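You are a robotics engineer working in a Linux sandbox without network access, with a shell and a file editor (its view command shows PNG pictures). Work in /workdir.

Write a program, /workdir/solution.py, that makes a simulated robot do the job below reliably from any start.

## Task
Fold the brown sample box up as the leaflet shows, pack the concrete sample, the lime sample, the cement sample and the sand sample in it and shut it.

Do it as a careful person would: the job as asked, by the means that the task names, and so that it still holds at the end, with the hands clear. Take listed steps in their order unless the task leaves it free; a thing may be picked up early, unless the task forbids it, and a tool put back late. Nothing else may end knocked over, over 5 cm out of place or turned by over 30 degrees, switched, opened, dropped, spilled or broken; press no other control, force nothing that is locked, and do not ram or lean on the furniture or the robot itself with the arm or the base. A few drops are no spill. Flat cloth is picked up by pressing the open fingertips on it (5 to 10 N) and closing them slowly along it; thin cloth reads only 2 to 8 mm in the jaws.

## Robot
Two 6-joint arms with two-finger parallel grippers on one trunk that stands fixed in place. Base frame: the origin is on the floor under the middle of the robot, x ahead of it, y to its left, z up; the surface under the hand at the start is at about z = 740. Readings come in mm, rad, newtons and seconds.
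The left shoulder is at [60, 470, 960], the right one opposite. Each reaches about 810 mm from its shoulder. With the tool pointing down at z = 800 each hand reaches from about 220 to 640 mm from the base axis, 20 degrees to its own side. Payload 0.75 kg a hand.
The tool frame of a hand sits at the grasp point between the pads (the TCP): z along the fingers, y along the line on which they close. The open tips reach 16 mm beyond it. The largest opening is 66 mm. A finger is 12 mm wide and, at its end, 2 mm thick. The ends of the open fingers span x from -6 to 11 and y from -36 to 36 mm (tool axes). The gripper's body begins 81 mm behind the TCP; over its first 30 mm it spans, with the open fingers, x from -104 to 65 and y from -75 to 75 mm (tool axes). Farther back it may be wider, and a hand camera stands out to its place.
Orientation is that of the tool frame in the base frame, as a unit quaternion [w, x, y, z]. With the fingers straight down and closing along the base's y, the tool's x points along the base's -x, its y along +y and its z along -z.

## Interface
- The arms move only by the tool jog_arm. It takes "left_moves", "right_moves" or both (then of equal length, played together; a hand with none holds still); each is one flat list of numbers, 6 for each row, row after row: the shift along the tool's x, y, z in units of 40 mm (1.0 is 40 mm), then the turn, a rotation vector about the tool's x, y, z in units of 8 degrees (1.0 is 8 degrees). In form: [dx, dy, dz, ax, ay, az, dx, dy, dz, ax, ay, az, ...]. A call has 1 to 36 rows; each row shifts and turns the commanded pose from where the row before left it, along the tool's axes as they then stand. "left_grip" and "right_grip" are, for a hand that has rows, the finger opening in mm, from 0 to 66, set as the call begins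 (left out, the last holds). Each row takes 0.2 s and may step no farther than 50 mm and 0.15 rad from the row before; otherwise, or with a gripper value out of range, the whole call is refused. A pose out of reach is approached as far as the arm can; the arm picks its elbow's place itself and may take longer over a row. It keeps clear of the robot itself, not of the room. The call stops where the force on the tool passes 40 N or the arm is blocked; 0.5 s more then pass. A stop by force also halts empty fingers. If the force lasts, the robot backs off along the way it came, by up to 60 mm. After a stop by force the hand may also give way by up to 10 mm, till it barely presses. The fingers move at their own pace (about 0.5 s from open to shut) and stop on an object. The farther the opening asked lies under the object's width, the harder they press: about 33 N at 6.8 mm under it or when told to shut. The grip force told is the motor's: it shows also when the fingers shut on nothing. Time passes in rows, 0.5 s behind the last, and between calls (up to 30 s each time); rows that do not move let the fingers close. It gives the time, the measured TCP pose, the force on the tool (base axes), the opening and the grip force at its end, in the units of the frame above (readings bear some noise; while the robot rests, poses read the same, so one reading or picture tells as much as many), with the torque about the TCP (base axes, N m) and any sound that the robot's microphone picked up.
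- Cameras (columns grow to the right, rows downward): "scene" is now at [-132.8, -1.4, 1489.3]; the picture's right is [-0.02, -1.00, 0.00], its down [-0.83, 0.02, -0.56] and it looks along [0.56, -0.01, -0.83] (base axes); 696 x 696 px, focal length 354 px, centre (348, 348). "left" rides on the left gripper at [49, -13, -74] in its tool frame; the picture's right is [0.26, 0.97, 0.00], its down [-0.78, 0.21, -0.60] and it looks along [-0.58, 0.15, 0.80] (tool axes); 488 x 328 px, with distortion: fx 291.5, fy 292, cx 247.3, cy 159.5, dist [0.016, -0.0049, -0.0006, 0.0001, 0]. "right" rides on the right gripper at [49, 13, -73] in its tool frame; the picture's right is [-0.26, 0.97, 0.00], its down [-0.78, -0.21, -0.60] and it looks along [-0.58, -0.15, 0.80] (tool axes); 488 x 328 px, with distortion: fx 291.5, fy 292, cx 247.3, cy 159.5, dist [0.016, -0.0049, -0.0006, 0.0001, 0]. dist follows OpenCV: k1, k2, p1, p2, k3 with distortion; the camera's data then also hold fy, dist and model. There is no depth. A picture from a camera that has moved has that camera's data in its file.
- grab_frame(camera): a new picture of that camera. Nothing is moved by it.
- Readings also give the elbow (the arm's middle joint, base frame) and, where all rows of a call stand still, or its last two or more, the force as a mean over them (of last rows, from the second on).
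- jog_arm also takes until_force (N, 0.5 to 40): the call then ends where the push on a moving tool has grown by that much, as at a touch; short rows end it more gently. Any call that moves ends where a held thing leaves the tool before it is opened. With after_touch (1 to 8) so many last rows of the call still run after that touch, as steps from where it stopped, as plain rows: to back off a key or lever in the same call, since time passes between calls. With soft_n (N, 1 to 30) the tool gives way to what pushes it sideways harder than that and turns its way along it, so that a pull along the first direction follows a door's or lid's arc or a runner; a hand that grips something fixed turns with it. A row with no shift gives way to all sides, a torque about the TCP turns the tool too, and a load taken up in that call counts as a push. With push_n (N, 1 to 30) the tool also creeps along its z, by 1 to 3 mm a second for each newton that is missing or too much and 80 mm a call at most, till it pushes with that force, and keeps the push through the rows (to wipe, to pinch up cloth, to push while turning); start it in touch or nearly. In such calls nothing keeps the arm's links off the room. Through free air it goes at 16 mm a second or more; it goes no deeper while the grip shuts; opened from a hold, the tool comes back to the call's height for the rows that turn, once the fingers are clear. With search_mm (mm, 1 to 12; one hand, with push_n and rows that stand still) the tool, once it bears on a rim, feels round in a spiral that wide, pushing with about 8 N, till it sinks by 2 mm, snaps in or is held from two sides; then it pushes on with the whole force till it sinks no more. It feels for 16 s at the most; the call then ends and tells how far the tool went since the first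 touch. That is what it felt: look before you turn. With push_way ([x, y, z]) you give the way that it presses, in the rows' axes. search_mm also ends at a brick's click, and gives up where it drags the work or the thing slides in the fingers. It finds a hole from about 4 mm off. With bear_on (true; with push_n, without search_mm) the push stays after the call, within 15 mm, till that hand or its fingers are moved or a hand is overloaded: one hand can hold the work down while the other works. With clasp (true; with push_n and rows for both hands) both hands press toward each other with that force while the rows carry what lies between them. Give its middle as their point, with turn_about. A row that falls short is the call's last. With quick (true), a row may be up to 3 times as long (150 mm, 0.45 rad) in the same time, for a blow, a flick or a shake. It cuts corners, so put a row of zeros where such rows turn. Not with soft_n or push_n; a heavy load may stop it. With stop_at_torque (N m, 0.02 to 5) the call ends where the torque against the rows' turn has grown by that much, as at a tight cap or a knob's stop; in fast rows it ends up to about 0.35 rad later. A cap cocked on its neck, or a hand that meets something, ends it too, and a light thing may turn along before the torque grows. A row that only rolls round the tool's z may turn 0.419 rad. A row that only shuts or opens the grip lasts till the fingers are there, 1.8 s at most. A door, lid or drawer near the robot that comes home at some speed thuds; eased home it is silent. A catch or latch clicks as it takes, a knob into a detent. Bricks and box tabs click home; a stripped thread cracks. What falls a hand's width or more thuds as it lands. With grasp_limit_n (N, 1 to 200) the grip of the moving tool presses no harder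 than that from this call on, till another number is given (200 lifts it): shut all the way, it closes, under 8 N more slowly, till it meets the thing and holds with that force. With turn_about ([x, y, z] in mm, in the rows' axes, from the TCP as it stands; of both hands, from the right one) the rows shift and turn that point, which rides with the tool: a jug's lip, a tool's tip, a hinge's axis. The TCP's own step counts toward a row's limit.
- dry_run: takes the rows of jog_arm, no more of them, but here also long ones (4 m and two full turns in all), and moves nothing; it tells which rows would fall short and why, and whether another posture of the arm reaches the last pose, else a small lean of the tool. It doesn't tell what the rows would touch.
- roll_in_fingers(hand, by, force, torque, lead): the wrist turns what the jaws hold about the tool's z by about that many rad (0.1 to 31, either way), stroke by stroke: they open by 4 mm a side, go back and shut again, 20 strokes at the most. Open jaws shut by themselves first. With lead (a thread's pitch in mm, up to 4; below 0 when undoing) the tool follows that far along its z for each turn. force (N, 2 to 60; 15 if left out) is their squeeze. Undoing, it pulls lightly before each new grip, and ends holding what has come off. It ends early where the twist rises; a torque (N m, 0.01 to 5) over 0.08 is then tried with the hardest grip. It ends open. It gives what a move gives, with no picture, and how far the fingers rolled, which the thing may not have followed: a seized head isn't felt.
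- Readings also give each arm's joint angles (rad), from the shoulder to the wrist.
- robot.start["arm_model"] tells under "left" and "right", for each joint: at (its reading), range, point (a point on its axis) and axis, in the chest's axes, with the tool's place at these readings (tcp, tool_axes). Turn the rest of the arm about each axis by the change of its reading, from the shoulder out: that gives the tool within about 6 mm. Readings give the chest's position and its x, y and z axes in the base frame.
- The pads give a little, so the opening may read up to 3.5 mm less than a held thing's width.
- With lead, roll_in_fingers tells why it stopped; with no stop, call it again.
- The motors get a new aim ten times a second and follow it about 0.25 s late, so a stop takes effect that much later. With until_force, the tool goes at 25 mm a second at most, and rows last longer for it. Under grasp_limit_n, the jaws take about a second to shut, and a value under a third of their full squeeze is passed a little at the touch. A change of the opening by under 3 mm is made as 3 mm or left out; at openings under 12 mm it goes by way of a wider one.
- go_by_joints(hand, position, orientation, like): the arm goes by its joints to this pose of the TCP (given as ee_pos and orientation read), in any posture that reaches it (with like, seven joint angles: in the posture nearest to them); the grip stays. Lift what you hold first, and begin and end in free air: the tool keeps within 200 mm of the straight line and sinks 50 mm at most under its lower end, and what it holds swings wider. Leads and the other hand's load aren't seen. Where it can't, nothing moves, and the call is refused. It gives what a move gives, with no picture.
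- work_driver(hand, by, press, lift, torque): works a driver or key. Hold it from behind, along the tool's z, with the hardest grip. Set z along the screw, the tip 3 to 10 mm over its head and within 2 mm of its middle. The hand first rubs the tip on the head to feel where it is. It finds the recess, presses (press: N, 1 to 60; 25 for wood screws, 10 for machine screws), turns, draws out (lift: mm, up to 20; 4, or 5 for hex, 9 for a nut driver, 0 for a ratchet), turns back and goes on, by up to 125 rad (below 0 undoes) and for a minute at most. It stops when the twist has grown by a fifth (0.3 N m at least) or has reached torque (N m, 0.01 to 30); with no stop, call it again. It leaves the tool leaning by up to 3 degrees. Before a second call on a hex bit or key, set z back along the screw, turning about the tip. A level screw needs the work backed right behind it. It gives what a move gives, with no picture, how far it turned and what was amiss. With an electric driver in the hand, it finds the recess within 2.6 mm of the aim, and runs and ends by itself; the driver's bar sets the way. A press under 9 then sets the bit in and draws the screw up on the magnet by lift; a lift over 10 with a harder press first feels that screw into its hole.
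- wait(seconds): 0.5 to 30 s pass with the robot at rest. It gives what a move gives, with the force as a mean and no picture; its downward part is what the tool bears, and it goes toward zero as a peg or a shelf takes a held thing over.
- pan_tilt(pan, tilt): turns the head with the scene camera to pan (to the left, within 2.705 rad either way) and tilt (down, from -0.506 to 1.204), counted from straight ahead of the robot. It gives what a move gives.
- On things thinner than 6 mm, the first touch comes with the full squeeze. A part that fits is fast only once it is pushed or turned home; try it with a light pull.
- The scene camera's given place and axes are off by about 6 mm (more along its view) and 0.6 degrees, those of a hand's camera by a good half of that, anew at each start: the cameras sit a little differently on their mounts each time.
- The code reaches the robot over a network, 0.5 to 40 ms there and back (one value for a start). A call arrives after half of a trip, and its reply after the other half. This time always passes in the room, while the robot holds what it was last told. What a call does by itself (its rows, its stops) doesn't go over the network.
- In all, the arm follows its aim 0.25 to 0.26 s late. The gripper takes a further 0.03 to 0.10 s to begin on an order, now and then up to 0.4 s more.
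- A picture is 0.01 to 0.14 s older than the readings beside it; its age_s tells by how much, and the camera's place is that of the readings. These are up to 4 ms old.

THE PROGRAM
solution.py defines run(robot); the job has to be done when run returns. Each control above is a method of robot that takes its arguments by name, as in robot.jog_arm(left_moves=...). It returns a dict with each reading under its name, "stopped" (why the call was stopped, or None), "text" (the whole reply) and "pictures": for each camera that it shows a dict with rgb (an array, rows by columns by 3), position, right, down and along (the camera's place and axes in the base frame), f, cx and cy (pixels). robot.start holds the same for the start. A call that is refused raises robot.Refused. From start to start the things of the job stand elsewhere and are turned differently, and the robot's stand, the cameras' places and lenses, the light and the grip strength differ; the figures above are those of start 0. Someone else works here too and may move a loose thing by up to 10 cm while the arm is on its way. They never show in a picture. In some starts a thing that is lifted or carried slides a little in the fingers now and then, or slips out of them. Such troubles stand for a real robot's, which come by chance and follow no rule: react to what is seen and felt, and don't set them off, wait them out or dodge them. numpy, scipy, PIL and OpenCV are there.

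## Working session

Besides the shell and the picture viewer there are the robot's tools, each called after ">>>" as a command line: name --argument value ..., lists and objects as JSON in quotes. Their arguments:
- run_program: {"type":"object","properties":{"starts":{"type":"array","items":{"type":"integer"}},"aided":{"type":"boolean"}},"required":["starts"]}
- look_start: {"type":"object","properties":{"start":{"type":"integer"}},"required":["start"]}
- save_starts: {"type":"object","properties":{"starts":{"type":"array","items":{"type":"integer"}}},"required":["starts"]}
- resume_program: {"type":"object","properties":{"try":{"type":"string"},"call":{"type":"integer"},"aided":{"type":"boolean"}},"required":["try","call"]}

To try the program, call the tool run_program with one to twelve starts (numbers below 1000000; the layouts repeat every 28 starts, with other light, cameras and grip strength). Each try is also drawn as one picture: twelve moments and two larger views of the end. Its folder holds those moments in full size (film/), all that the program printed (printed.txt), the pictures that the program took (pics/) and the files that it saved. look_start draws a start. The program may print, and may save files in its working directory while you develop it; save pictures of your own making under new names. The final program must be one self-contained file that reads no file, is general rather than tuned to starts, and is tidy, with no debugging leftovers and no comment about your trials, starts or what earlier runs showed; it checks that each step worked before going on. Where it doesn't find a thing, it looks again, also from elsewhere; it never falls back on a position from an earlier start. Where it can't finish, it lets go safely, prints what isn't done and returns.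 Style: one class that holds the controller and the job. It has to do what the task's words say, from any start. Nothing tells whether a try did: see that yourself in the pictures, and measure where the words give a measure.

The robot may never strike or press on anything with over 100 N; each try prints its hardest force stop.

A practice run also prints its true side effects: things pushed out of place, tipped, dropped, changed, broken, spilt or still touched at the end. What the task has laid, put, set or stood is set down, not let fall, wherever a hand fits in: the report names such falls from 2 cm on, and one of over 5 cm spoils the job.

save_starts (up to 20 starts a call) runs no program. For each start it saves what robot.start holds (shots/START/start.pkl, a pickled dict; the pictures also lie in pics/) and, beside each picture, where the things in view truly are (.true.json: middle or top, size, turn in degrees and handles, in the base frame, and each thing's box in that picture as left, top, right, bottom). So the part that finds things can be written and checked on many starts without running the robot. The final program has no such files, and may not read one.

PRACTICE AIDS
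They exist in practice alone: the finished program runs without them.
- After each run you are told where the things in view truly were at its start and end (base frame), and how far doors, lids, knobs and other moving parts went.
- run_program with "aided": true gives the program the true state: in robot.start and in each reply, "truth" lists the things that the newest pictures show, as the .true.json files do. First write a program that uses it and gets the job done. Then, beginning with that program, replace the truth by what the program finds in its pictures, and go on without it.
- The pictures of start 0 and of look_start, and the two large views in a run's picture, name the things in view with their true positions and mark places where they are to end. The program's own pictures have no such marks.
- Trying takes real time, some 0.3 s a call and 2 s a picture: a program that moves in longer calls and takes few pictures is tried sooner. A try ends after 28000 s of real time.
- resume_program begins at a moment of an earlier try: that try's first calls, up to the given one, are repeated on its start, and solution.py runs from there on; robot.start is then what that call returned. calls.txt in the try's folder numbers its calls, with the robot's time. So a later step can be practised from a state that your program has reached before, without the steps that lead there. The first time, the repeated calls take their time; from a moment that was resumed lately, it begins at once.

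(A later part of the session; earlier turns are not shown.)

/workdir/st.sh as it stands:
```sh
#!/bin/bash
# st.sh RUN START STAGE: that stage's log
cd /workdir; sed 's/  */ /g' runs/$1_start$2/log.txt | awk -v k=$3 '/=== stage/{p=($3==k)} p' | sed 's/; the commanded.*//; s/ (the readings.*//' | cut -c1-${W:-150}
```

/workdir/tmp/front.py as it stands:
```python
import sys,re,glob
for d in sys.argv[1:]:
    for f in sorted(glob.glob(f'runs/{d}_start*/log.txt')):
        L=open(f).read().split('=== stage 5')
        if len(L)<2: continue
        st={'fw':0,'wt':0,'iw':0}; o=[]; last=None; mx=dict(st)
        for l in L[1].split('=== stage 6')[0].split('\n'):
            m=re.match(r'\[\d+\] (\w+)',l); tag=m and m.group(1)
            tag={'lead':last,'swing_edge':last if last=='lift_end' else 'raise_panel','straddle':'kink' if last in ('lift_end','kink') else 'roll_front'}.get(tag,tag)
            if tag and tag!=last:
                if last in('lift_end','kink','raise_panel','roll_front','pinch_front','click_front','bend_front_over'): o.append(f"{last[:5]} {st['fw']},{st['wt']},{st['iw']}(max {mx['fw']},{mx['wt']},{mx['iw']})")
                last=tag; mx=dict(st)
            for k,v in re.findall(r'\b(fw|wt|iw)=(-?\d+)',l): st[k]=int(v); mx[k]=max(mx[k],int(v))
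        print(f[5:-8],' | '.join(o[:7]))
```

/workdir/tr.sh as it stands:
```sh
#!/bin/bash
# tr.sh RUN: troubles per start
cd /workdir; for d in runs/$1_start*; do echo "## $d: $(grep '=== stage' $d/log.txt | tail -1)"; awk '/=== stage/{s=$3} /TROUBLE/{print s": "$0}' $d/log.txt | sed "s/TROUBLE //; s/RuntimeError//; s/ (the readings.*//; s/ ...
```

>>> run_program --starts '[34,37,40,43,44,45,46,47,48,49,50,51]' --aided true

```text
start 34: the program ran to its end; ended at 1375 s after 743 calls; force stops 0; side effects: none; picture: runs/084_start34/film.png
truly, at the start (base frame, mm): brown sample box middle [363.0, -75.0, 741.0], turned 172.0 degrees; concrete sample middle [312.0, -466.0, 754.0], turned 45.0 degrees; brown sample box inside top [362.0, -76.0, 743.0], turned 172.0 degrees; lime sample middle [289.0, 154.0, 756.0], turned 85.0 degrees; cement sample middle [613.0, -212.0, 756.0], turned 24.0 degrees; sand sample middle [378.0, 198.0, 756.0], turned 100.0 degrees; brown sample box inner wall middle [382.0, 67.0, 741.0], turned to 0.0 degrees (shut 90.0, open 0.0); brown sample box wall top middle [379.0, 42.0, 741.0], turned to -0.0 degrees (shut 90.0, open 0.0); brown sample box front wall middle [375.0, 18.0, 741.0], turned to -0.0 degrees (shut 90.0, open 0.0); brown sample box right front ear middle [264.0, 35.0, 741.0], turned to -0.0 degrees (shut 90.0, open 0.0); brown sample box left front ear middle [487.0, 4.0, 741.0], turned to -0.0 degrees (shut 90.0, open 0.0); brown sample box right side middle [250.0, -59.0, 741.0], turned to 0.0 degrees (shut 90.0, open 0.0); brown sample box lid middle [338.0, -254.0, 741.0], turned to 0.0 degrees (shut 90.0, open 0.0); brown sample box back wall middle [350.0, -167.0, 741.0],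 turned to -0.0 degrees (shut 90.0, open 0.0); brown sample box left lid wing middle [440.0, -271.0, 741.0], turned to 0.0 degrees (shut 90.0, open 0.0); brown sample box left back ear middle [462.0, -182.0, 741.0], turned to 0.0 degrees (shut 90.0, open 0.0)
truly, at the end (base frame, mm): brown sample box inside top [403.0, 12.0, 743.0], turned -180.0 degrees; sand sample middle [438.0, 34.0, 759.0], turned 7.0 degrees
truly, parts that move: brown sample box inner wall turns from 90 (shut) to 0 (open) degrees: 0 at the start, -1.4 to 110.3 on the way, 91.6 at the end; brown sample box wall top turns from 90 (shut) to 0 (open) degrees: -0 at the start, -0 to 98.5 on the way, 87.5 at the end; brown sample box front wall turns from 90 (shut) to 0 (open) degrees: -0 at the start, -0.1 to 91.6 on the way, 89.3 at the end; brown sample box right front ear turns from 90 (shut) to 0 (open) degrees: -0 at the start, -10.9 to 149.7 on the way, 89.5 at the end; brown sample box left front ear turns from 90 (shut) to 0 (open) degrees: -0 at the start, -12.5 to 150 on the way, 89.5 at the end; brown sample box right side turns from 90 (shut) to 0 (open) degrees: 0 at the start, 0 to 139.6 on the way, 90.6 at the end; brown sample box lid turns from 90 (shut) to 0 (open) degrees: 0 at the start, -0.4 to 95.1 on the way, 95.1 at the end; brown sample box back wall turns from 90 (shut) to 0 (open) degrees: -0 at the start, -0.5 to 90.6 on the way, 87.5 at the end

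start 37: the program ran to its end; ended at 0 s after 0 calls; force stops 0; side effects: none; picture: runs/084_start37/film.png
truly, at the start (base frame, mm): brown sample box middle [432.0, 173.0, 741.0], turned -8.0 degrees; concrete sample middle [396.0, -290.0, 754.0], turned 147.0 degrees; brown sample box inside top [432.0, 175.0, 743.0], turned -8.0 degrees; lime sample middle [328.0, 555.0, 756.0], turned -99.0 degrees; cement sample middle [358.0, -118.0, 756.0], turned 172.0 degrees; sand sample middle [333.0, 440.0, 756.0], turned -50.0 degrees; brown sample box left lid wing middle [354.0, 369.0, 741.0], turned to 0.0 degrees (shut 90.0, open 0.0); brown sample box inner wall middle [413.0, 31.0, 741.0], turned to 0.0 degrees (shut 90.0, open 0.0); brown sample box left back ear middle [332.0, 279.0, 741.0], turned to 0.0 degrees (shut 90.0, open 0.0); brown sample box wall top middle [416.0, 56.0, 741.0], turned to -0.0 degrees (shut 90.0, open 0.0); brown sample box lid middle [455.0, 353.0, 741.0], turned to 0.0 degrees (shut 90.0, open 0.0); brown sample box front wall middle [419.0, 80.0, 741.0], turned to -0.0 degrees (shut 90.0, open 0.0); brown sample box left front ear middle [307.0, 93.0, 741.0], turned to -0.0 degrees (shut 90.0, open 0.0); brown sample box back wall middle [444.0, 265.0, 741.0], turned to -0.0 degrees (shut 90.0, open 0.0); brown sample box lid flap middle [466.0, 435.0, 741.0], turned to 0.0 degrees (shut 90.0, open 0.0); brown sample box left side middle [319.0, 188.0, 741.0], turned to 0.0 degrees (shut 90.0, open 0.0)
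truly, at the end (base frame, mm): brown sample box middle [432.0, 173.0, 741.0], turned -8.0 degrees; concrete sample middle [396.0, -290.0, 754.0], turned 147.0 degrees; brown sample box inside top [432.0, 175.0, 743.0], turned -8.0 degrees; lime sample middle [328.0, 555.0, 756.0], turned -99.0 degrees; cement sample middle [358.0, -118.0, 756.0], turned 172.0 degrees; sand sample middle [333.0, 440.0, 756.0], turned -50.0 degrees; brown sample box left lid wing middle [354.0, 369.0, 741.0], turned to 0.0 degrees (shut 90.0, open 0.0); brown sample box inner wall middle [413.0, 31.0, 741.0], turned to 0.0 degrees (shut 90.0, open 0.0); brown sample box left back ear middle [332.0, 279.0, 741.0], turned to 0.0 degrees (shut 90.0, open 0.0); brown sample box wall top middle [416.0, 56.0, 741.0], turned to -0.0 degrees (shut 90.0, open 0.0); brown sample box lid middle [455.0, 353.0, 741.0], turned to 0.0 degrees (shut 90.0, open 0.0); brown sample box front wall middle [419.0, 80.0, 741.0], turned to -0.0 degrees (shut 90.0, open 0.0); brown sample box left front ear middle [307.0, 93.0, 741.0], turned to -0.0 degrees (shut 90.0, open 0.0); brown sample box back wall middle [444.0, 265.0, 741.0], turned to -0.0 degrees (shut 90.0, open 0.0); brown sample box lid flap middle [466.0, 435.0, 741.0], turned to 0.0 degrees (shut 90.0, open 0.0); brown sample box left side middle [319.0, 188.0, 741.0], turned to 0.0 degrees (shut 90.0, open 0.0)
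truly, parts that move: brown sample box left lid wing turns from 90 (shut) to 0 (open) degrees: 0 at the start, 0 to 0 on the way, 0 at the end; brown sample box inner wall turns from 90 (shut) to 0 (open) degrees: 0 at the start, 0 to 0 on the way, 0 at the end; brown sample box left back ear turns from 90 (shut) to 0 (open) degrees: 0 at the start, 0 to 0 on the way, 0 at the end; brown sample box wall top turns from 90 (shut) to 0 (open) degrees: -0 at the start, -0 to -0 on the way, -0 at the end; brown sample box lid turns from 90 (shut) to 0 (open) degrees: 0 at the start, 0 to 0 on the way, 0 at the end; brown sample box front wall turns from 90 (shut) to 0 (open) degrees: -0 at the start, -0 to -0 on the way, -0 at the end; brown sample box left front ear turns from 90 (shut) to 0 (open) degrees: -0 at the start, -0 to -0 on the way, -0 at the end; brown sample box back wall turns from 90 (shut) to 0 (open) degrees: -0 at the start, -0 to -0 on the way, -0 at the end

start 40: the program ran to its end; ended at 1385 s after 759 calls; force stops 0; side effects: none; picture: runs/084_start40/film.png
truly, at the start (base frame, mm): brown sample box middle [408.0, -104.0, 741.0], turned 178.0 degrees; concrete sample middle [473.0, -511.0, 754.0], turned 153.0 degrees; brown sample box inside top [408.0, -106.0, 743.0], turned 178.0 degrees; lime sample middle [469.0, 197.0, 756.0], turned 67.0 degrees; cement sample middle [297.0, -450.0, 756.0], turned -178.0 degrees; sand sample middle [478.0, 325.0, 756.0], turned 80.0 degrees; brown sample box right lid wing middle [300.0, -285.0, 741.0], turned to 0.0 degrees (shut 90.0, open 0.0); brown sample box right front ear middle [298.0, -5.0, 741.0], turned to -0.0 degrees (shut 90.0, open 0.0); brown sample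 box right back ear middle [293.0, -193.0, 741.0], turned to 0.0 degrees (shut 90.0, open 0.0); brown sample box lid middle [403.0, -285.0, 741.0], turned to 0.0 degrees (shut 90.0, open 0.0); brown sample box back wall middle [405.0, -197.0, 741.0], turned to -0.0 degrees (shut 90.0, open 0.0); brown sample box inner wall middle [412.0, 39.0, 741.0], turned to 0.0 degrees (shut 90.0, open 0.0); brown sample box wall top middle [412.0, 14.0, 741.0], turned to -0.0 degrees (shut 90.0, open 0.0); brown sample box lid flap middle [400.0, -369.0, 741.0], turned to 0.0 degrees (shut 90.0, open 0.0); brown sample box front wall middle [411.0, -11.0, 741.0], turned to -0.0 degrees (shut 90.0, open 0.0); brown sample box right side middle [295.0, -101.0, 741.0], turned to 0.0 degrees (shut 90.0, open 0.0)
truly, at the end (base frame, mm): brown sample box inside top [396.0, 8.0, 743.0], turned -180.0 degrees; sand sample middle [431.0, 36.0, 759.0], turned -10.0 degrees
truly, parts that move: brown sample box right lid wing turns from 90 (shut) to 0 (open) degrees: 0 at the start, 0 to 172 on the way, 99.8 at the end; brown sample box right front ear turns from 90 (shut) to 0 (open) degrees: -0 at the start, -9.8 to 147.5 on the way, 89.5 at the end; brown sample box right back ear turns from 90 (shut) to 0 (open) degrees: 0 at the start, -9.8 to 158.5 on the way, 90.6 at the end; brown sample box lid turns from 90 (shut) to 0 (open) degrees: 0 at the start, -0.5 to 95.6 on the way, 95 at the end; brown sample box back wall turns from 90 (shut) to 0 (open) degrees: -0 at the start, -0.2 to 90.7 on the way, 87.3 at the end; brown sample box inner wall turns from 90 (shut) to 0 (open) degrees: 0 at the start, -1.5 to 106.7 on the way, 88.1 at the end; brown sample box wall top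 turns from 90 (shut) to 0 (open) degrees: -0 at the start, -0 to 98.7 on the way, 91 at the end; brown sample box lid flap turns from 90 (shut) to 0 (open) degrees: 0 at the start, 0 to 119 on the way, 84 at the end

start 43: the program ran to its end; ended at 1432 s after 775 calls; force stops 0; side effects: none; picture: runs/084_start43/film.png
truly, at the start (base frame, mm): brown sample box middle [460.0, 58.0, 741.0], turned 16.0 degrees; concrete sample middle [336.0, -124.0, 754.0], turned -60.0 degrees; brown sample box inside top [459.0, 59.0, 743.0], turned 16.0 degrees; lime sample middle [346.0, 393.0, 756.0], turned -82.0 degrees; cement sample middle [402.0, -260.0, 756.0], turned 153.0 degrees; sand sample middle [559.0, 471.0, 756.0], turned 25.0 degrees; brown sample box lid flap middle [385.0, 312.0, 741.0], turned to 0.0 degrees (shut 90.0, open 0.0); brown sample box lid middle [409.0, 232.0, 741.0], turned to 0.0 degrees (shut 90.0, open 0.0); brown sample box left lid wing middle [309.0, 205.0, 741.0], turned to 0.0 degrees (shut 90.0, open 0.0); brown sample box right lid wing middle [507.0, 263.0, 741.0], turned to 0.0 degrees (shut 90.0, open 0.0); brown sample box back wall middle [433.0, 147.0, 741.0], turned to -0.0 degrees (shut 90.0, open 0.0); brown sample box left back ear middle [325.0, 115.0, 741.0], turned to 0.0 degrees (shut 90.0, open 0.0); brown sample box left side middle [351.0, 26.0, 741.0], turned to 0.0 degrees (shut 90.0, open 0.0); brown sample box left front ear middle [378.0, -65.0, 741.0], turned to -0.0 degrees (shut 90.0, open 0.0); brown sample box right back ear middle [542.0, 178.0, 741.0], turned to 0.0 degrees (shut 90.0, open 0.0); brown sample box front wall middle [486.0, -32.0, 741.0], turned to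 -0.0 degrees (shut 90.0, open 0.0)
truly, at the end (base frame, mm): brown sample box middle [402.0, -15.0, 741.0], turned -1.0 degrees; brown sample box inside top [402.0, -14.0, 743.0], turned -1.0 degrees
truly, parts that move: brown sample box lid flap turns from 90 (shut) to 0 (open) degrees: 0 at the start, 0 to 116.7 on the way, 83.6 at the end; brown sample box lid turns from 90 (shut) to 0 (open) degrees: 0 at the start, -0.5 to 95.5 on the way, 95.5 at the end; brown sample box left lid wing turns from 90 (shut) to 0 (open) degrees: 0 at the start, 0 to 172 on the way, 99 at the end; brown sample box right lid wing turns from 90 (shut) to 0 (open) degrees: 0 at the start, 0 to 172 on the way, 99.8 at the end; brown sample box back wall turns from 90 (shut) to 0 (open) degrees: -0 at the start, -0.2 to 90.6 on the way, 87.3 at the end; brown sample box left back ear turns from 90 (shut) to 0 (open) degrees: 0 at the start, -20.8 to 160.1 on the way, 89.4 at the end; brown sample box left side turns from 90 (shut) to 0 (open) degrees: 0 at the start, 0 to 143.3 on the way, 89.7 at the end; brown sample box left front ear turns from 90 (shut) to 0 (open) degrees: -0 at the start, -20.8 to 147.4 on the way, 89.5 at the end

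start 44: the program ran to its end; ended at 1440 s after 783 calls; force stops 0; side effects: none; picture: runs/084_start44/film.png
truly, at the start (base frame, mm): brown sample box middle [465.0, 46.0, 741.0], turned 173.0 degrees; concrete sample middle [360.0, -391.0, 754.0], turned -109.0 degrees; brown sample box inside top [465.0, 44.0, 743.0], turned 173.0 degrees; lime sample middle [606.0, 216.0, 756.0], turned 33.0 degrees; cement sample middle [325.0, -253.0, 756.0], turned 53.0 degrees; sand sample middle [528.0, 295.0, 756.0], turned 99.0 degrees; brown sample box right front ear middle [366.0, 155.0, 741.0], turned to -0.0 degrees (shut 90.0, open 0.0); brown sample box front wall middle [477.0, 139.0, 741.0], turned to -0.0 degrees (shut 90.0, open 0.0); brown sample box wall top middle [481.0, 163.0, 741.0], turned to -0.0 degrees (shut 90.0, open 0.0); brown sample box right side middle [353.0, 61.0, 741.0], turned to 0.0 degrees (shut 90.0, open 0.0); brown sample box inner wall middle [484.0, 188.0, 741.0], turned to 0.0 degrees (shut 90.0, open 0.0); brown sample box right lid wing middle [339.0, -123.0, 741.0], turned to 0.0 degrees (shut 90.0, open 0.0); brown sample box right back ear middle [342.0, -31.0, 741.0], turned to 0.0 degrees (shut 90.0, open 0.0); brown sample box left front ear middle [590.0, 126.0, 741.0], turned to -0.0 degrees (shut 90.0, open 0.0); brown sample box back wall middle [453.0, -46.0, 741.0], turned to -0.0 degrees (shut 90.0, open 0.0); brown sample box lid middle [442.0, -134.0, 741.0], turned to 0.0 degrees (shut 90.0, open 0.0)
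truly, at the end (base frame, mm): brown sample box inside top [394.0, 13.0, 743.0], turned -179.0 degrees; sand sample middle [432.0, 43.0, 759.0], turned 102.0 degrees
truly, parts that move: brown sample box right front ear turns from 90 (shut) to 0 (open) degrees: -0 at the start, -11.8 to 148.1 on the way, 89.5 at the end; brown sample box front wall turns from 90 (shut) to 0 (open) degrees: -0 at the start, -0.1 to 91.1 on the way, 89.3 at the end; brown sample box wall top turns from 90 (shut) to 0 (open) degrees: -0 at the start, -0.1 to 99.5 on the way, 92.2 at the end; brown sample box right side turns from 90 (shut) to 0 (open) degrees: 0 at the start, 0 to 140 on the way, 89.9 at the end; brown sample box inner wall turns from 90 (shut) to 0 (open) degrees: 0 at the start, -1.5 to 101 on the way, 86.9 at the end; brown sample box right lid wing turns from 90 (shut) to 0 (open) degrees: 0 at the start, 0 to 172 on the way, 98.4 at the end; brown sample box right back ear turns from 90 (shut) to 0 (open) degrees: 0 at the start, -11.7 to 158.9 on the way, 90 at the end; brown sample box left front ear turns from 90 (shut) to 0 (open) degrees: -0 at the start, -27.9 to 150.4 on the way, 89.5 at the end

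start 45: the program ran to its end; ended at 1491 s after 829 calls; force stops 0; side effects: none; picture: runs/084_start45/film.png
truly, at the start (base frame, mm): brown sample box middle [391.0, 48.0, 741.0], turned 176.0 degrees; concrete sample middle [378.0, -331.0, 754.0], turned 176.0 degrees; brown sample box inside top [391.0, 46.0, 743.0], turned 176.0 degrees; lime sample middle [557.0, 234.0, 756.0], turned 34.0 degrees; cement sample middle [508.0, -288.0, 756.0], turned -67.0 degrees; sand sample middle [570.0, 377.0, 756.0], turned -175.0 degrees; brown sample box inner wall middle [402.0, 190.0, 741.0], turned to 0.0 degrees (shut 90.0, open 0.0); brown sample box wall top middle [400.0, 166.0, 741.0], turned to -0.0 degrees (shut 90.0, open 0.0); brown sample box front wall middle [398.0, 141.0, 741.0], turned to -0.0 degrees (shut 90.0, open 0.0); brown sample box right front ear middle [285.0, 152.0, 741.0], turned to -0.0 degrees (shut 90.0, open 0.0); brown sample box right lid wing middle [274.0, -128.0, 741.0], turned to 0.0 degrees (shut 90.0, open 0.0); brown sample box right back ear middle [271.0, -36.0, 741.0], turned to 0.0 degrees (shut 90.0, open 0.0); brown sample box left front ear middle [511.0, 135.0, 741.0], turned to -0.0 degrees (shut 90.0, open 0.0); brown sample box right side middle [278.0, 57.0, 741.0], turned to 0.0 degrees (shut 90.0, open 0.0); brown sample box lid middle [377.0, -133.0, 741.0], turned to 0.0 degrees (shut 90.0, open 0.0); brown sample box back wall middle [384.0, -45.0, 741.0], turned to -0.0 degrees (shut 90.0, open 0.0)
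truly, at the end (base frame, mm): brown sample box inside top [388.0, 5.0, 743.0], turned -178.0 degrees; sand sample middle [427.0, 33.0, 759.0], turned 111.0 degrees
truly, parts that move: brown sample box inner wall turns from 90 (shut) to 0 (open) degrees: 0 at the start, -1.5 to 109.8 on the way, 90.3 at the end; brown sample box wall top turns from 90 (shut) to 0 (open) degrees: -0 at the start, -0 to 97.8 on the way, 88.8 at the end; brown sample box front wall turns from 90 (shut) to 0 (open) degrees: -0 at the start, -0.1 to 91.7 on the way, 89.3 at the end; brown sample box right front ear turns from 90 (shut) to 0 (open) degrees: -0 at the start, -11 to 148.8 on the way, 89.5 at the end; brown sample box right lid wing turns from 90 (shut) to 0 (open) degrees: 0 at the start, 0 to 172 on the way, 99.5 at the end; brown sample box right back ear turns from 90 (shut) to 0 (open) degrees: 0 at the start, -11 to 160.2 on the way, 90.6 at the end; brown sample box left front ear turns from 90 (shut) to 0 (open) degrees: -0 at the start, -25.6 to 146.7 on the way, 89.5 at the end; brown sample box right side turns from 90 (shut) to 0 (open) degrees: 0 at the start, 0 to 139.6 on the way, 89.7 at the end

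start 46: the program ran to its end; ended at 1145 s after 626 calls; force stops 0; side effects: none; picture: runs/084_start46/film.png
truly, at the start (base frame, mm): brown sample box middle [486.0, -92.0, 741.0], turned 140.0 degrees; concrete sample middle [667.0, -407.0, 754.0], turned 75.0 degrees; brown sample box inside top [485.0, -94.0, 743.0], turned 140.0 degrees; lime sample middle [484.0, 342.0, 756.0], turned -167.0 degrees; cement sample middle [529.0, -417.0, 756.0], turned 71.0 degrees; sand sample middle [616.0, 256.0, 756.0], turned 174.0 degrees; brown sample box lid middle [368.0, -230.0, 741.0], turned to 0.0 degrees (shut 90.0, open 0.0); brown sample box back wall middle [425.0, -163.0, 741.0], turned to -0.0 degrees (shut 90.0, open 0.0); brown sample box right lid wing middle [288.0, -165.0, 741.0], turned to 0.0 degrees (shut 90.0, open 0.0); brown sample box right back ear middle [340.0, -89.0, 741.0], turned to 0.0 degrees (shut 90.0, open 0.0); brown sample box lid flap middle [314.0, -294.0, 741.0], turned to 0.0 degrees (shut 90.0, open 0.0); brown sample box left lid wing middle [445.0, -299.0, 741.0], turned to 0.0 degrees (shut 90.0, open 0.0); brown sample box left back ear middle [512.0, -236.0, 741.0], turned to 0.0 degrees (shut 90.0, open 0.0); brown sample box right side middle [400.0, -19.0, 741.0], turned to 0.0 degrees (shut 90.0, open 0.0); brown sample box left side middle [572.0, -166.0, 741.0], turned to 0.0 degrees (shut 90.0, open 0.0); brown sample box right front ear middle [462.0, 54.0, 741.0], turned to -0.0 degrees (shut 90.0, open 0.0)
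truly, at the end (base frame, mm): brown sample box middle [396.0, 8.0, 741.0], turned 180.0 degrees; concrete sample middle [667.0, -407.0, 754.0], turned 75.0 degrees; brown sample box inside top [396.0, 7.0, 743.0], turned 180.0 degrees; lime sample middle [514.0, 349.0, 756.0], turned -163.0 degrees; cement sample middle [511.0, -428.0, 756.0], turned 65.0 degrees; sand sample middle [588.0, 410.0, 756.0], turned -171.0 degrees; brown sample box lid flap middle [396.0, -175.0, 887.0], turned to 60.8 degrees (shut 90.0, open 0.0); brown sample box right lid wing middle [312.0, -129.0, 831.0], turned to 99.2 degrees (shut 90.0, open 0.0); brown sample box lid middle [396.0, -139.0, 819.0], turned to 14.4 degrees (shut 90.0, open 0.0); brown sample box left lid wing middle [480.0, -129.0, 831.0], turned to 99.6 degrees (shut 90.0, open 0.0)
truly, parts that move: brown sample box lid turns from 90 (shut) to 0 (open) degrees: 0 at the start, -0.4 to 36.7 on the way, 14.4 at the end; brown sample box back wall turns from 90 (shut) to 0 (open) degrees: -0 at the start, -1.3 to 83.4 on the way, 36.8 at the end; brown sample box right lid wing turns from 90 (shut) to 0 (open) degrees: 0 at the start, 0 to 172 on the way, 99.2 at the end; brown sample box right back ear turns from 90 (shut) to 0 (open) degrees: 0 at the start, -18.2 to 159.5 on the way, 91.2 at the end; brown sample box lid flap turns from 90 (shut) to 0 (open) degrees: 0 at the start, 0 to 108.5 on the way, 60.8 at the end; brown sample box left lid wing turns from 90 (shut) to 0 (open) degrees: 0 at the start, 0 to 172 on the way, 99.6 at the end; brown sample box left back ear turns from 90 (shut) to 0 (open) degrees: 0 at the start, -12.6 to 162.7 on the way, 90.2 at the end; brown sample box right side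 turns from 90 (shut) to 0 (open) degrees: 0 at the start, 0 to 142.4 on the way, 89.2 at the end

start 47: the program ran to its end; ended at 1439 s after 777 calls; force stops 0; side effects: none; picture: runs/084_start47/film.png
truly, at the start (base frame, mm): brown sample box middle [427.0, 18.0, 741.0], turned 177.0 degrees; concrete sample middle [324.0, -356.0, 754.0], turned -125.0 degrees; brown sample box inside top [427.0, 17.0, 743.0], turned 177.0 degrees; lime sample middle [548.0, 278.0, 756.0], turned 97.0 degrees; cement sample middle [603.0, -294.0, 756.0], turned -17.0 degrees; sand sample middle [348.0, 378.0, 756.0], turned -71.0 degrees; brown sample box inner wall middle [434.0, 161.0, 741.0], turned to 0.0 degrees (shut 90.0, open 0.0); brown sample box wall top middle [432.0, 136.0, 741.0], turned to -0.0 degrees (shut 90.0, open 0.0); brown sample box right front ear middle [318.0, 119.0, 741.0], turned to -0.0 degrees (shut 90.0, open 0.0); brown sample box front wall middle [431.0, 112.0, 741.0], turned to -0.0 degrees (shut 90.0, open 0.0); brown sample box lid middle [418.0, -163.0, 741.0], turned to 0.0 degrees (shut 90.0, open 0.0); brown sample box lid flap middle [414.0, -246.0, 741.0], turned to 0.0 degrees (shut 90.0, open 0.0); brown sample box right lid wing middle [315.0, -161.0, 741.0], turned to 0.0 degrees (shut 90.0, open 0.0); brown sample box right side middle [314.0, 24.0, 741.0], turned to 0.0 degrees (shut 90.0, open 0.0); brown sample box left front ear middle [544.0, 108.0, 741.0], turned to -0.0 degrees (shut 90.0, open 0.0); brown sample box back wall middle [422.0, -75.0, 741.0], turned to -0.0 degrees (shut 90.0, open 0.0)
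truly, at the end (base frame, mm): brown sample box inside top [396.0, 10.0, 743.0], turned -178.0 degrees; sand sample middle [432.0, 38.0, 759.0], turned -116.0 degrees
truly, parts that move: brown sample box inner wall turns from 90 (shut) to 0 (open) degrees: 0 at the start, -1.6 to 108.4 on the way, 87.2 at the end; brown sample box wall top turns from 90 (shut) to 0 (open) degrees: -0 at the start, -0 to 99.6 on the way, 91.9 at the end; brown sample box right front ear turns from 90 (shut) to 0 (open) degrees: -0 at the start, -13 to 149.6 on the way, 89.5 at the end; brown sample box front wall turns from 90 (shut) to 0 (open) degrees: -0 at the start, -0.1 to 91.2 on the way, 89.3 at the end; brown sample box lid turns from 90 (shut) to 0 (open) degrees: 0 at the start, -0.6 to 95.6 on the way, 94.8 at the end; brown sample box lid flap turns from 90 (shut) to 0 (open) degrees: 0 at the start, 0 to 116.4 on the way, 84 at the end; brown sample box right lid wing turns from 90 (shut) to 0 (open) degrees: 0 at the start, 0 to 172 on the way, 99 at the end; brown sample box right side turns from 90 (shut) to 0 (open) degrees: 0 at the start, 0 to 140.6 on the way, 90.4 at the end

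start 48: the program ran to its end; ended at 1391 s after 760 calls; force stops 0; side effects: none; picture: runs/084_start48/film.png
truly, at the start (base frame, mm): brown sample box middle [385.0, 217.0, 741.0], turned 180.0 degrees; concrete sample middle [514.0, -182.0, 754.0], turned 33.0 degrees; brown sample box inside top [385.0, 215.0, 743.0], turned 180.0 degrees; lime sample middle [347.0, 489.0, 756.0], turned 49.0 degrees; cement sample middle [312.0, -201.0, 756.0], turned 2.0 degrees; sand sample middle [603.0, 438.0, 756.0], turned -104.0 degrees; brown sample box inner wall middle [385.0, 360.0, 741.0], turned to 0.0 degrees (shut 90.0, open 0.0); brown sample box wall top middle [385.0, 335.0, 741.0], turned to -0.0 degrees (shut 90.0, open 0.0); brown sample box front wall middle [385.0, 310.0, 741.0], turned to -0.0 degrees (shut 90.0, open 0.0); brown sample box left front ear middle [498.0, 312.0, 741.0], turned to -0.0 degrees (shut 90.0, open 0.0); brown sample box right front ear middle [272.0, 313.0, 741.0], turned to -0.0 degrees (shut 90.0, open 0.0); brown sample box right lid wing middle [282.0, 33.0, 741.0], turned to 0.0 degrees (shut 90.0, open 0.0); brown sample box lid middle [385.0, 36.0, 741.0], turned to 0.0 degrees (shut 90.0, open 0.0); brown sample box lid flap middle [385.0, -48.0, 741.0], turned to 0.0 degrees (shut 90.0, open 0.0); brown sample box right back ear middle [272.0, 125.0, 741.0], turned to 0.0 degrees (shut 90.0, open 0.0); brown sample box left side middle [498.0, 217.0, 741.0], turned to 0.0 degrees (shut 90.0, open 0.0)
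truly, at the end (base frame, mm): brown sample box inside top [392.0, 7.0, 743.0], turned -178.0 degrees; sand sample middle [432.0, 36.0, 759.0], turned 167.0 degrees
truly, parts that move: brown sample box inner wall turns from 90 (shut) to 0 (open) degrees: 0 at the start, 0 to 108.8 on the way, 88.4 at the end; brown sample box wall top turns from 90 (shut) to 0 (open) degrees: -0 at the start, -0 to 99 on the way, 90.6 at the end; brown sample box front wall turns from 90 (shut) to 0 (open) degrees: -0 at the start, -0 to 91.6 on the way, 89.3 at the end; brown sample box left front ear turns from 90 (shut) to 0 (open) degrees: -0 at the start, -21 to 146.8 on the way, 89.5 at the end; brown sample box right front ear turns from 90 (shut) to 0 (open) degrees: -0 at the start, -9 to 148.9 on the way, 89.5 at the end; brown sample box right lid wing turns from 90 (shut) to 0 (open) degrees: 0 at the start, 0 to 172 on the way, 99 at the end; brown sample box lid turns from 90 (shut) to 0 (open) degrees: 0 at the start, -0.4 to 95.6 on the way, 95.2 at the end; brown sample box lid flap turns from 90 (shut) to 0 (open) degrees: 0 at the start, 0 to 121.3 on the way, 83.9 at the end

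start 49: the program ran to its end; ended at 1436 s after 780 calls; force stops 0; side effects: none; picture: runs/084_start49/film.png
truly, at the start (base frame, mm): brown sample box middle [486.0, -38.0, 741.0], turned 5.0 degrees; concrete sample middle [332.0, -233.0, 754.0], turned 55.0 degrees; brown sample box inside top [486.0, -36.0, 743.0], turned 5.0 degrees; lime sample middle [437.0, 333.0, 756.0], turned 59.0 degrees; cement sample middle [469.0, -311.0, 756.0], turned -119.0 degrees; sand sample middle [445.0, 489.0, 756.0], turned 105.0 degrees; brown sample box left front ear middle [382.0, -142.0, 741.0], turned to -0.0 degrees (shut 90.0, open 0.0); brown sample box left side middle [373.0, -47.0, 741.0], turned to 0.0 degrees (shut 90.0, open 0.0); brown sample box left lid wing middle [367.0, 137.0, 741.0], turned to 0.0 degrees (shut 90.0, open 0.0); brown sample box left back ear middle [366.0, 45.0, 741.0], turned to 0.0 degrees (shut 90.0, open 0.0); brown sample box front wall middle [494.0, -130.0, 741.0], turned to -0.0 degrees (shut 90.0, open 0.0); brown sample box wall top middle [496.0, -155.0, 741.0], turned to -0.0 degrees (shut 90.0, open 0.0); brown sample box inner wall middle [499.0, -180.0, 741.0], turned to 0.0 degrees (shut 90.0, open 0.0); brown sample box lid middle [470.0, 143.0, 741.0], turned to 0.0 degrees (shut 90.0, open 0.0); brown sample box back wall middle [478.0, 55.0, 741.0], turned to -0.0 degrees (shut 90.0, open 0.0); brown sample box lid flap middle [463.0, 226.0, 741.0], turned to 0.0 degrees (shut 90.0, open 0.0)
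truly, at the end (base frame, mm): brown sample box middle [391.0, -11.0, 741.0], turned -1.0 degrees; brown sample box inside top [391.0, -10.0, 743.0], turned -1.0 degrees
truly, parts that move: brown sample box left front ear turns from 90 (shut) to 0 (open) degrees: -0 at the start, -12.8 to 148.6 on the way, 89.5 at the end; brown sample box left side turns from 90 (shut) to 0 (open) degrees: 0 at the start, 0 to 140.5 on the way, 91.2 at the end; brown sample box left lid wing turns from 90 (shut) to 0 (open) degrees: 0 at the start, 0 to 172 on the way, 99 at the end; brown sample box left back ear turns from 90 (shut) to 0 (open) degrees: 0 at the start, -12.8 to 160.1 on the way, 90.9 at the end; brown sample box front wall turns from 90 (shut) to 0 (open) degrees: -0 at the start, -0.1 to 91.2 on the way, 89.3 at the end; brown sample box wall top turns from 90 (shut) to 0 (open) degrees: -0 at the start, -0 to 99.5 on the way, 91.9 at the end; brown sample box inner wall turns from 90 (shut) to 0 (open) degrees: 0 at the start, -1.5 to 109.2 on the way, 87.2 at the end; brown sample box lid turns from 90 (shut) to 0 (open) degrees: 0 at the start, -0.5 to 95.6 on the way, 94.7 at the end

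start 50: the program ran to its end; ended at 1428 s after 788 calls; force stops 1, the hardest at 40 N; side effects: none; picture: runs/084_start50/film.png
truly, at the start (base frame, mm): brown sample box middle [446.0, 11.0, 741.0], turned -177.0 degrees; concrete sample middle [485.0, -363.0, 754.0], turned 53.0 degrees; brown sample box inside top [446.0, 9.0, 743.0], turned -177.0 degrees; lime sample middle [342.0, 417.0, 756.0], turned 142.0 degrees; cement sample middle [282.0, -216.0, 756.0], turned 132.0 degrees; sand sample middle [457.0, 371.0, 756.0], turned 5.0 degrees; brown sample box right back ear middle [338.0, -88.0, 741.0], turned to 0.0 degrees (shut 90.0, open 0.0); brown sample box right front ear middle [328.0, 100.0, 741.0], turned to -0.0 degrees (shut 90.0, open 0.0); brown sample box right lid wing middle [353.0, -179.0, 741.0], turned to 0.0 degrees (shut 90.0, open 0.0); brown sample box right side middle [333.0, 4.0, 741.0], turned to 0.0 degrees (shut 90.0, open 0.0); brown sample box back wall middle [451.0, -82.0, 741.0], turned to -0.0 degrees (shut 90.0, open 0.0); brown sample box inner wall middle [438.0, 153.0, 741.0], turned to 0.0 degrees (shut 90.0, open 0.0); brown sample box wall top middle [439.0, 129.0, 741.0], turned to -0.0 degrees (shut 90.0, open 0.0); brown sample box lid middle [456.0, -170.0, 741.0], turned to 0.0 degrees (shut 90.0, open 0.0); brown sample box front wall middle [441.0, 104.0, 741.0], turned to -0.0 degrees (shut 90.0, open 0.0); brown sample box lid flap middle [461.0, -254.0, 741.0], turned to 0.0 degrees (shut 90.0, open 0.0)
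truly, at the end (base frame, mm): brown sample box inside top [396.0, 12.0, 743.0], turned 180.0 degrees; sand sample middle [436.0, 39.0, 759.0], turned -64.0 degrees
truly, parts that move: brown sample box right back ear turns from 90 (shut) to 0 (open) degrees: 0 at the start, -9.7 to 161.7 on the way, 86.7 at the end; brown sample box right front ear turns from 90 (shut) to 0 (open) degrees: -0 at the start, -9.7 to 152.9 on the way, 89.5 at the end; brown sample box right lid wing turns from 90 (shut) to 0 (open) degrees: 0 at the start, 0 to 172 on the way, 99.6 at the end; brown sample box right side turns from 90 (shut) to 0 (open) degrees: 0 at the start, 0 to 139 on the way, 90.2 at the end; brown sample box back wall turns from 90 (shut) to 0 (open) degrees: -0 at the start, -1.3 to 90.6 on the way, 87.3 at the end; brown sample box inner wall turns from 90 (shut) to 0 (open) degrees: 0 at the start, -1.5 to 100.3 on the way, 87.3 at the end; brown sample box wall top turns from 90 (shut) to 0 (open) degrees: -0 at the start, -0 to 98.6 on the way, 91.8 at the end; brown sample box lid turns from 90 (shut) to 0 (open) degrees: 0 at the start, -0.5 to 95.6 on the way, 95.1 at the end

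start 51: the program ran to its end; ended at 1438 s after 789 calls; force stops 0; side effects: none; picture: runs/084_start51/film.png
truly, at the start (base frame, mm): brown sample box middle [472.0, 155.0, 741.0], turned -178.0 degrees; concrete sample middle [392.0, -210.0, 754.0], turned 92.0 degrees; brown sample box inside top [472.0, 153.0, 743.0], turned -178.0 degrees; lime sample middle [337.0, 407.0, 756.0], turned -136.0 degrees; cement sample middle [638.0, -105.0, 756.0], turned -81.0 degrees; sand sample middle [481.0, 453.0, 756.0], turned -165.0 degrees; brown sample box right lid wing middle [377.0, -33.0, 741.0], turned to 0.0 degrees (shut 90.0, open 0.0); brown sample box right back ear middle [363.0, 58.0, 741.0], turned to 0.0 degrees (shut 90.0, open 0.0); brown sample box lid middle [480.0, -26.0, 741.0], turned to 0.0 degrees (shut 90.0, open 0.0); brown sample box lid flap middle [483.0, -110.0, 741.0], turned to 0.0 degrees (shut 90.0, open 0.0); brown sample box inner wall middle [466.0, 297.0, 741.0], turned to 0.0 degrees (shut 90.0, open 0.0); brown sample box right side middle [359.0, 150.0, 741.0], turned to 0.0 degrees (shut 90.0, open 0.0); brown sample box back wall middle [476.0, 62.0, 741.0], turned to -0.0 degrees (shut 90.0, open 0.0); brown sample box wall top middle [467.0, 273.0, 741.0], turned to -0.0 degrees (shut 90.0, open 0.0); brown sample box front wall middle [468.0, 248.0, 741.0], turned to -0.0 degrees (shut 90.0, open 0.0); brown sample box right front ear middle [355.0, 246.0, 741.0], turned to -0.0 degrees (shut 90.0, open 0.0)
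truly, at the end (base frame, mm): brown sample box inside top [399.0, 9.0, 743.0], turned -179.0 degrees; sand sample middle [437.0, 37.0, 759.0], turned 105.0 degrees
truly, parts that move: brown sample box right lid wing turns from 90 (shut) to 0 (open) degrees: 0 at the start, 0 to 172 on the way, 99.3 at the end; brown sample box right back ear turns from 90 (shut) to 0 (open) degrees: 0 at the start, -11 to 158.3 on the way, 84.8 at the end; brown sample box lid turns from 90 (shut) to 0 (open) degrees: 0 at the start, -0.5 to 95.6 on the way, 95.4 at the end; brown sample box lid flap turns from 90 (shut) to 0 (open) degrees: 0 at the start, 0 to 119.6 on the way, 84 at the end; brown sample box inner wall turns from 90 (shut) to 0 (open) degrees: 0 at the start, -1.6 to 108 on the way, 90.1 at the end; brown sample box right side turns from 90 (shut) to 0 (open) degrees: 0 at the start, 0 to 139.6 on the way, 89.7 at the end; brown sample box back wall turns from 90 (shut) to 0 (open) degrees: -0 at the start, -1.2 to 90.6 on the way, 87.3 at the end; brown sample box wall top turns from 90 (shut) to 0 (open) degrees: -0 at the start, -0 to 93 on the way, 89 at the end
```

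```bash
cd /workdir && ./tr.sh 084; cat runs/084_start37/log.txt | cut -c1-200; python3 tmp/front.py 084 | cut -c1-190; W=150 ./st.sh 084 46 10 | head -30
```

```text
## runs/084_start34: === stage 12 after call 743
## runs/084_start37: === stage 0 after call 0
0: command_for<travel<park<calibrate ('the right hand cannot reach [367. -12. 991.]')
## runs/084_start40: === stage 12 after call 759
## runs/084_start43: === stage 12 after call 775
## runs/084_start44: === stage 12 after call 783
## runs/084_start45: === stage 12 after call 829
5: roll_front<fold_front ('the inner wall has not rolled in')
## runs/084_start46: === stage 10 after call 603
10: plan_carry<reach_for<carry<set_aside<pack ('the concrete sample is out of reach')
10: plan_carry<reach_for<carry<set_aside<pack ('the concrete sample is out of reach')
10: plan_carry<reach_for<carry<set_aside<pack ('the concrete sample is out of reach')
## runs/084_start47: === stage 12 after call 777
## runs/084_start48: === stage 12 after call 760
## runs/084_start49: === stage 12 after call 780
## runs/084_start50: === stage 12 after call 788
9: raise_back_wall ('stopped in row 7 (right hand): the force on the tool passed its limit at 40 N
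## runs/084_start51: === stage 12 after call 789
=== stage 0 after call 0
TROUBLE command_for < travel < park < calibrate RuntimeError('the right hand cannot reach [367. -12. 991.]')
travel box(432,173,-8.0,t0) 
GAVE UP the right hand cannot reach [349.   4. 981.]
084_start34 lift_ 34,30,12(max 34,30,12) | kink 9,54,2(max 34,98,12) | raise 40,54,2(max 80,57,2) | roll_ 90,70,110(max 92,97,110) | pinch 90,80,98(max 90,80,110)
084_start40 lift_ 28,45,5(max 28,56,9) | kink 9,52,2(max 28,94,10) | raise 39,52,2(max 76,58,2) | roll_ 90,80,100(max 91,99,107) | pinch 90,82,98(max 90,82,100)
084_start43 lift_ 32,39,4(max 33,50,8) | kink 7,53,2(max 32,96,10) | raise 39,53,2(max 77,58,2) | roll_ 90,79,101(max 91,99,101) | pinch 90,82,97(max 90,82,101)
084_start44 lift_ 28,46,5(max 28,58,10) | kink 7,55,1(max 28,99,9) | raise 40,55,1(max 77,62,1) | roll_ 90,81,100(max 91,99,100) | pinch 90,82,97(max 90,82,100)
084_start45 lift_ 25,49,5(max 25,62,10) | kink 6,54,2(max 25,98,9) | raise 42,54,2(max 82,61,2) | roll_ 85,36,110(max 92,96,110) | roll_ 89,76,104(max 91,76,104) | pinch 90,81,98(max 90,81,1
084_start46 lift_ 36,38,4(max 36,48,8) | kink 9,53,2(max 36,96,9) | raise 43,54,2(max 82,58,2) | roll_ 89,82,99(max 91,97,100) | pinch 90,82,98(max 90,82,99)
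084_start47 lift_ 31,45,6(max 31,56,10) | kink 7,55,2(max 31,99,10) | raise 40,55,2(max 78,59,2) | roll_ 90,79,102(max 91,99,108) | pinch 90,81,98(max 90,81,102)
084_start48 lift_ 23,50,5(max 23,61,10) | kink 5,54,2(max 23,98,9) | raise 42,55,2(max 84,70,2) | roll_ 90,70,109(max 92,99,109) | pinch 90,81,98(max 90,81,109)
084_start49 lift_ 30,43,5(max 30,54,10) | kink 7,56,2(max 30,99,10) | raise 40,55,2(max 80,59,2) | roll_ 90,71,108(max 91,98,108) | pinch 90,81,98(max 90,81,108)
084_start50 lift_ 27,45,6(max 27,57,11) | kink 6,52,2(max 27,94,10) | raise 39,52,2(max 76,66,2) | roll_ 90,81,100(max 91,98,100) | pinch 90,82,97(max 90,82,100)
084_start51 lift_ 35,39,5(max 35,50,9) | kink 8,50,2(max 35,91,9) | raise 41,50,2(max 78,56,2) | roll_ 90,76,105(max 92,91,108) | pinch 90,80,100(max 90,80,105)
=== stage 10 after call 603
track ['scene'] 0.87 [409.1 72.3 180.4] 
track ['scene'] 0.87 [409.2 72.2 180.3] 
[1130] drag_box l(0,-66,26)e(0,1,0)w9 box(404,70,-180.0,t6) 
[1133] drag_box l(-2,-70,26)e(-2,-2,0)w9 box(397,10,-180.0,t6) 
[1134] lead l(-2,-68,26)e(-2,-1,0)w9 box(397,9,-180.0,t6) 
[1134] lead l(-2,-67,26)e(-2,0,0)w9 box(396,8,180.0,t6) 
[1136] drag_box l(-2,-67,26)e(-2,0,0)w9 
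[1138] drag_box l(-2,-67,26)e(-2,0,0)w28 box(396,8,180.0,t0) bw=37 
[1139] drag_box l(2,-66,77)e(2,2,-3)w28 
track ['scene'] 0.94 [400.9 6.1 179.8] 
TROUBLE plan_carry < reach_for < carry < set_aside < pack RuntimeError('the concrete sample is out of reach')
track ['scene'] 0.96 [400.9 5.9 179.9] 
track ['scene'] 0.93 [401.4 7.8 180.3] back wall=33 lid=20 
track ['scene'] 0.95 [401. 7.8 180.1] back wall=37 lid=16 
track ['scene'] 0.91 [401.7 7.9 180.7] back wall=29 lid=24 
track ['scene'] 0.95 [401. 7.8 180.1] 
track ['scene'] 0.96 [401.1 7.8 180.1] 
TROUBLE plan_carry < reach_for < carry < set_aside < pack RuntimeError('the concrete sample is out of reach')
track ['scene'] 0.96 [401.1 7.9 180. ] 
track ['scene'] 0.93 [401.5 8.1 180.3] back wall=33 lid=19 
track ['scene'] 0.92 [401.8 8.1 180.6] back wall=30 lid=24 
track ['scene'] 0.95 [401.1 8. 180. ] back wall=37 lid=16 
track ['scene'] 0.96 [401.1 8. 180. ] 
track ['scene'] 0.95 [401.1 8. 180. ] 
TROUBLE plan_carry < reach_for < carry < set_aside < pack RuntimeError('the concrete sample is out of reach')
GAVE UP the concrete sample is out of reach
```

```bash
cd /workdir && cat src/f_carry.py
```

```text
    # ---------------------------------------------------------------- the samples

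    def see_samples(self, view):
        """Update the places of all samples; one that is not seen is looked for with a hand's camera."""
        for name in self.to_pack:
            place = self.find_sample(view, name)
            if place is not None:
                place = self.find_sample(view, name, place, 15)
            self.samples[name] = self.search_sample(name) if place is None else place

    def search_sample(self, name):
        for hand in HANDS:
            for x, y in ((400, 420), (520, 280), (400, 80)):
                target = np.array([x, SIDE[hand] * y, TABLE])
                self.travel({hand: self.backed(self.grip_aim(target, self.bearing(hand, target), 0), 170, 110)}, {hand: OPEN})
                self.wait(.5)
                place = self.find_sample(self.look(hand), name, target, 170)
                if place is not None:
                    self.park(hand)
                    return place
            self.park(hand)
        raise RuntimeError(f'the {name} is not to be seen')

    @staticmethod
    def in_box_frame(pose, place):
        return (turn(UP, pose[2]).T @ np.r_[place[:2] - pose[:2], 0])[:2]

    def in_the_way(self, place, goal, margin=0):
        """Whether a sample at this place would be met by the box on its way to a pose, or by the hands there."""
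        poses = [self.box + (goal - self.box) * t for t in np.linspace(0, 1, 5)]
        areas = [(pose, 170, -200, 320) for pose in poses] + [(goal, 215, -255, 335), (goal, 80, -325, 335)]
        if self.back_is_up():
            areas = [(pose, 140, -125, 170) for pose in poses]
        for pose, half, front, back in areas:
            u, v = self.in_box_frame(pose, place)
            if abs(u) < half + margin and front - margin < v < back + margin:
                return True
        return False

    def clear_space(self, goal):
        """Set aside the samples that are in the way of folding the box at this pose. Tells if there were any."""
        self.see_samples(self.look('scene'))
        names = [name for name in self.to_pack if self.in_the_way(self.samples[name], goal) and not self.packed(name)]
        for name in sorted(names, key=lambda name: -abs(self.samples[name][1])):
            self.set_aside(name, goal)
        return bool(names)

    def set_aside(self, name, goal):
        """Move a sample to the nearest free spot that is within easy reach and out of the way."""
        place = self.samples[name]
        hand = HANDS[int(place[1] < 0)]
        spots = table_grid(np.arange(max(280, self.table_edge + 50), 620, 15), SIDE[hand] * np.arange(200, 505, 15))
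        spots = [spot for spot in spots.reshape(-1, 3)
                 if not self.in_the_way(spot, goal, 22) and self.leaflet_gap(spot[None])[0] > 90
                 and np.linalg.norm((spot - SHOULDER[hand])[:2]) < 550
                 and all(np.linalg.norm(spot[:2] - other[:2]) > 95 for key, other in self.samples.items() if key != name)]
        if not spots:
            raise RuntimeError(f'there is no room to set the {name} aside')
        self.carry(hand, name, min(spots, key=lambda spot: np.linalg.norm(spot[:2] - place[:2])), range(0, 360, 15))

    @staticmethod
    def grip_aim(place, bearing, lean):
        """The aim for gripping a sample that stands on this point."""
        return place + 19 * UP, leaning(np.r_[cos_sin(bearing), 0], lean), TIP - 7 * UP, ZERO

    def plan_carry(self, hand, name, source, goal, goal_bearings):
        """The hand's lean, and its bearings for taking a sample and for setting it down."""
        others = np.array([[*place[:2], TABLE + 25, 36 if key == CONCRETE else 24]
                           for key, place in self.samples.items() if key != name])

        def cost(place, bearing, lean, width):
            aim = self.grip_aim(place, bearing, lean)
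            q = self.joints_for(hand, aim)
            if q is None or abs(q[5]) > 2.7 or q[4] < .3 or self.stretch(hand, self.above(aim)) > REACH - 10:
                return np.inf
            cloud = self.hand_cloud(hand, aim, width)
            gap = min((np.linalg.norm(cloud[:, None] - others[:, :3], axis=2) - others[:, 3]).min(), self.card_gap(cloud))
            return (abs(wrap(bearing - self.bearing(hand, place))) / 10 + abs(lean) / 2 + 40 * max(abs(q[3]) - 1.2, 0)
                    + 4 * max(12 - gap, 0) + 5 * max(25 - self.clearance(hand, aim, width), 0))

        bearings = self.samples[name][2] + np.array([0, 180]) if name == CONCRETE else range(0, 360, 15)
        plans = []
        for lean in range(-24, 49, 8):
            take = min((cost(source, bearing, lean, OPEN), bearing) for bearing in bearings)
            put = min((cost(goal, bearing, lean, 52), bearing) for bearing in goal_bearings)
            plans.append((take[0] + put[0], lean, take[1], put[1]))
        if np.isinf(min(plans)[0]):
            raise RuntimeError(f'the {name} is out of reach')
        return min(plans)[1:]

    def reach_for(self, hand, name, goal, goal_bearings):
        """Bring the open hand right over a sample, also if that is moved meanwhile. Gives the aims for
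        taking it and for setting it down."""
        for _ in range(4):
            expected = self.samples[name]
            lean, bearing, goal_bearing = self.plan_carry(hand, name, np.r_[expected[:2], TABLE], goal, goal_bearings)
            over = self.backed(self.grip_aim(np.r_[expected[:2], TABLE], bearing, lean), 50, 25)
            self.travel({hand: over}, {hand: OPEN})
            self.move({hand: over})
            self.settle(hand)
            place = self.find_sample(self.look(hand), name, expected, 110)
            if place is None:
                raise RuntimeError(f'the {name} is no longer where it was')
            self.samples[name] = place
            twist = wrap(2 * (place[2] - bearing)) / 2 * (name == CONCRETE)
            if np.linalg.norm(place[:2] - expected[:2]) < 8 and abs(twist) < 10:
                return self.grip_aim(np.r_[place[:2], TABLE], bearing + twist, lean), self.grip_aim(goal, goal_bearing, lean)
        raise RuntimeError(f'the {name} does not stay in its place')

    def carry(self, hand, name, goal, goal_bearings):
        """Take a sample, carry it low, and set it down on the goal."""
        self.park(*(set(HANDS) - {hand}))
        take, put = self.reach_for(hand, name, goal, goal_bearings)
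        self.move({hand: [self.backed(take, 32), take]}, step=10)
        if self.point_of(hand)[2] > take[0][2] + 9:
            raise RuntimeError(f'a finger has come down on the {name}')
        self.move({hand: take}, {hand: 0}, rows=6, grasp_limit_n=20)
        width = self.reading[hand + '_width']
        if abs(width + 1.5 - (BLOCK[1:] if name == CONCRETE else np.array([2 * JAR_RADIUS]))).min() > 4.5:
            raise RuntimeError(f'the {name} is not in the fingers')
        self.in_hand = hand
        self.move({hand: self.above(take, CARRY_HEIGHT)}, step=15)
        self.trim[hand] = np.zeros(6)
        self.move({hand: self.route(hand, [put], CARRY_HEIGHT)}, step=25)
        self.settle(hand)
        if self.reading[hand + '_width'] < width - 6:
            self.in_hand = None
            raise RuntimeError(f'the {name} has slipped out')
        self.move({hand: (put[0] + 14 * UP, *put[1:])}, step=10)
        self.settle(hand)
        self.move({hand: (*put[:3], -UP)}, step=4)
        self.move({hand: self.aimed[hand]}, {hand: width + 10}, rows=3, grasp_limit_n=200)
        self.in_hand = None
        self.move({hand: self.above(put, 80)}, step=15)
        self.samples[name] = np.r_[goal[:2], np.degrees(np.arctan2(*put[1][1::-1, 0]))]

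    def packed(self, name):
        u, v = self.in_box_frame(self.box, self.samples[name])
        return abs(u) < 72 and -50 < v < 50

    def pack(self):
        """Set the samples in two rows, each hand filling the row on its own side, the block first."""
        for _ in range(len(SAMPLES) + 3):
            self.bring_box()
            loose = [name for name in SAMPLES if not self.packed(name)]
            if not loose:
                self.to_pack = ()
                return
            name = loose[0]
            hand = HANDS[int(self.samples[name][1] < self.at(0, 50, 0)[1])]
            taken = [self.in_box_frame(self.box, self.samples[key]) for key in SAMPLES if key not in loose]
            rows = (-21, 27) if name == CONCRETE else (-23, 33)
            cells = [(u * self.near_side(), v) for v in rows[::1 if hand == self.front_hand else -1] for u in (37, -40)]
            free = [cell for cell in cells if all(np.linalg.norm(other - cell) > 35 for other in taken)]
            if not free:
                raise RuntimeError(f'there is no room in the box for the {name}')
            if np.linalg.norm(self.samples[name][:2] - SHOULDER[hand][:2]) > 620:
                self.set_aside(name, self.box)
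            bearings = self.box[2] + np.arange(0, 360, 180 if name == CONCRETE else 15)
            self.carry(hand, name, self.at(*free[0], CARD), bearings)
        raise RuntimeError('the samples do not all stand in the box')
```

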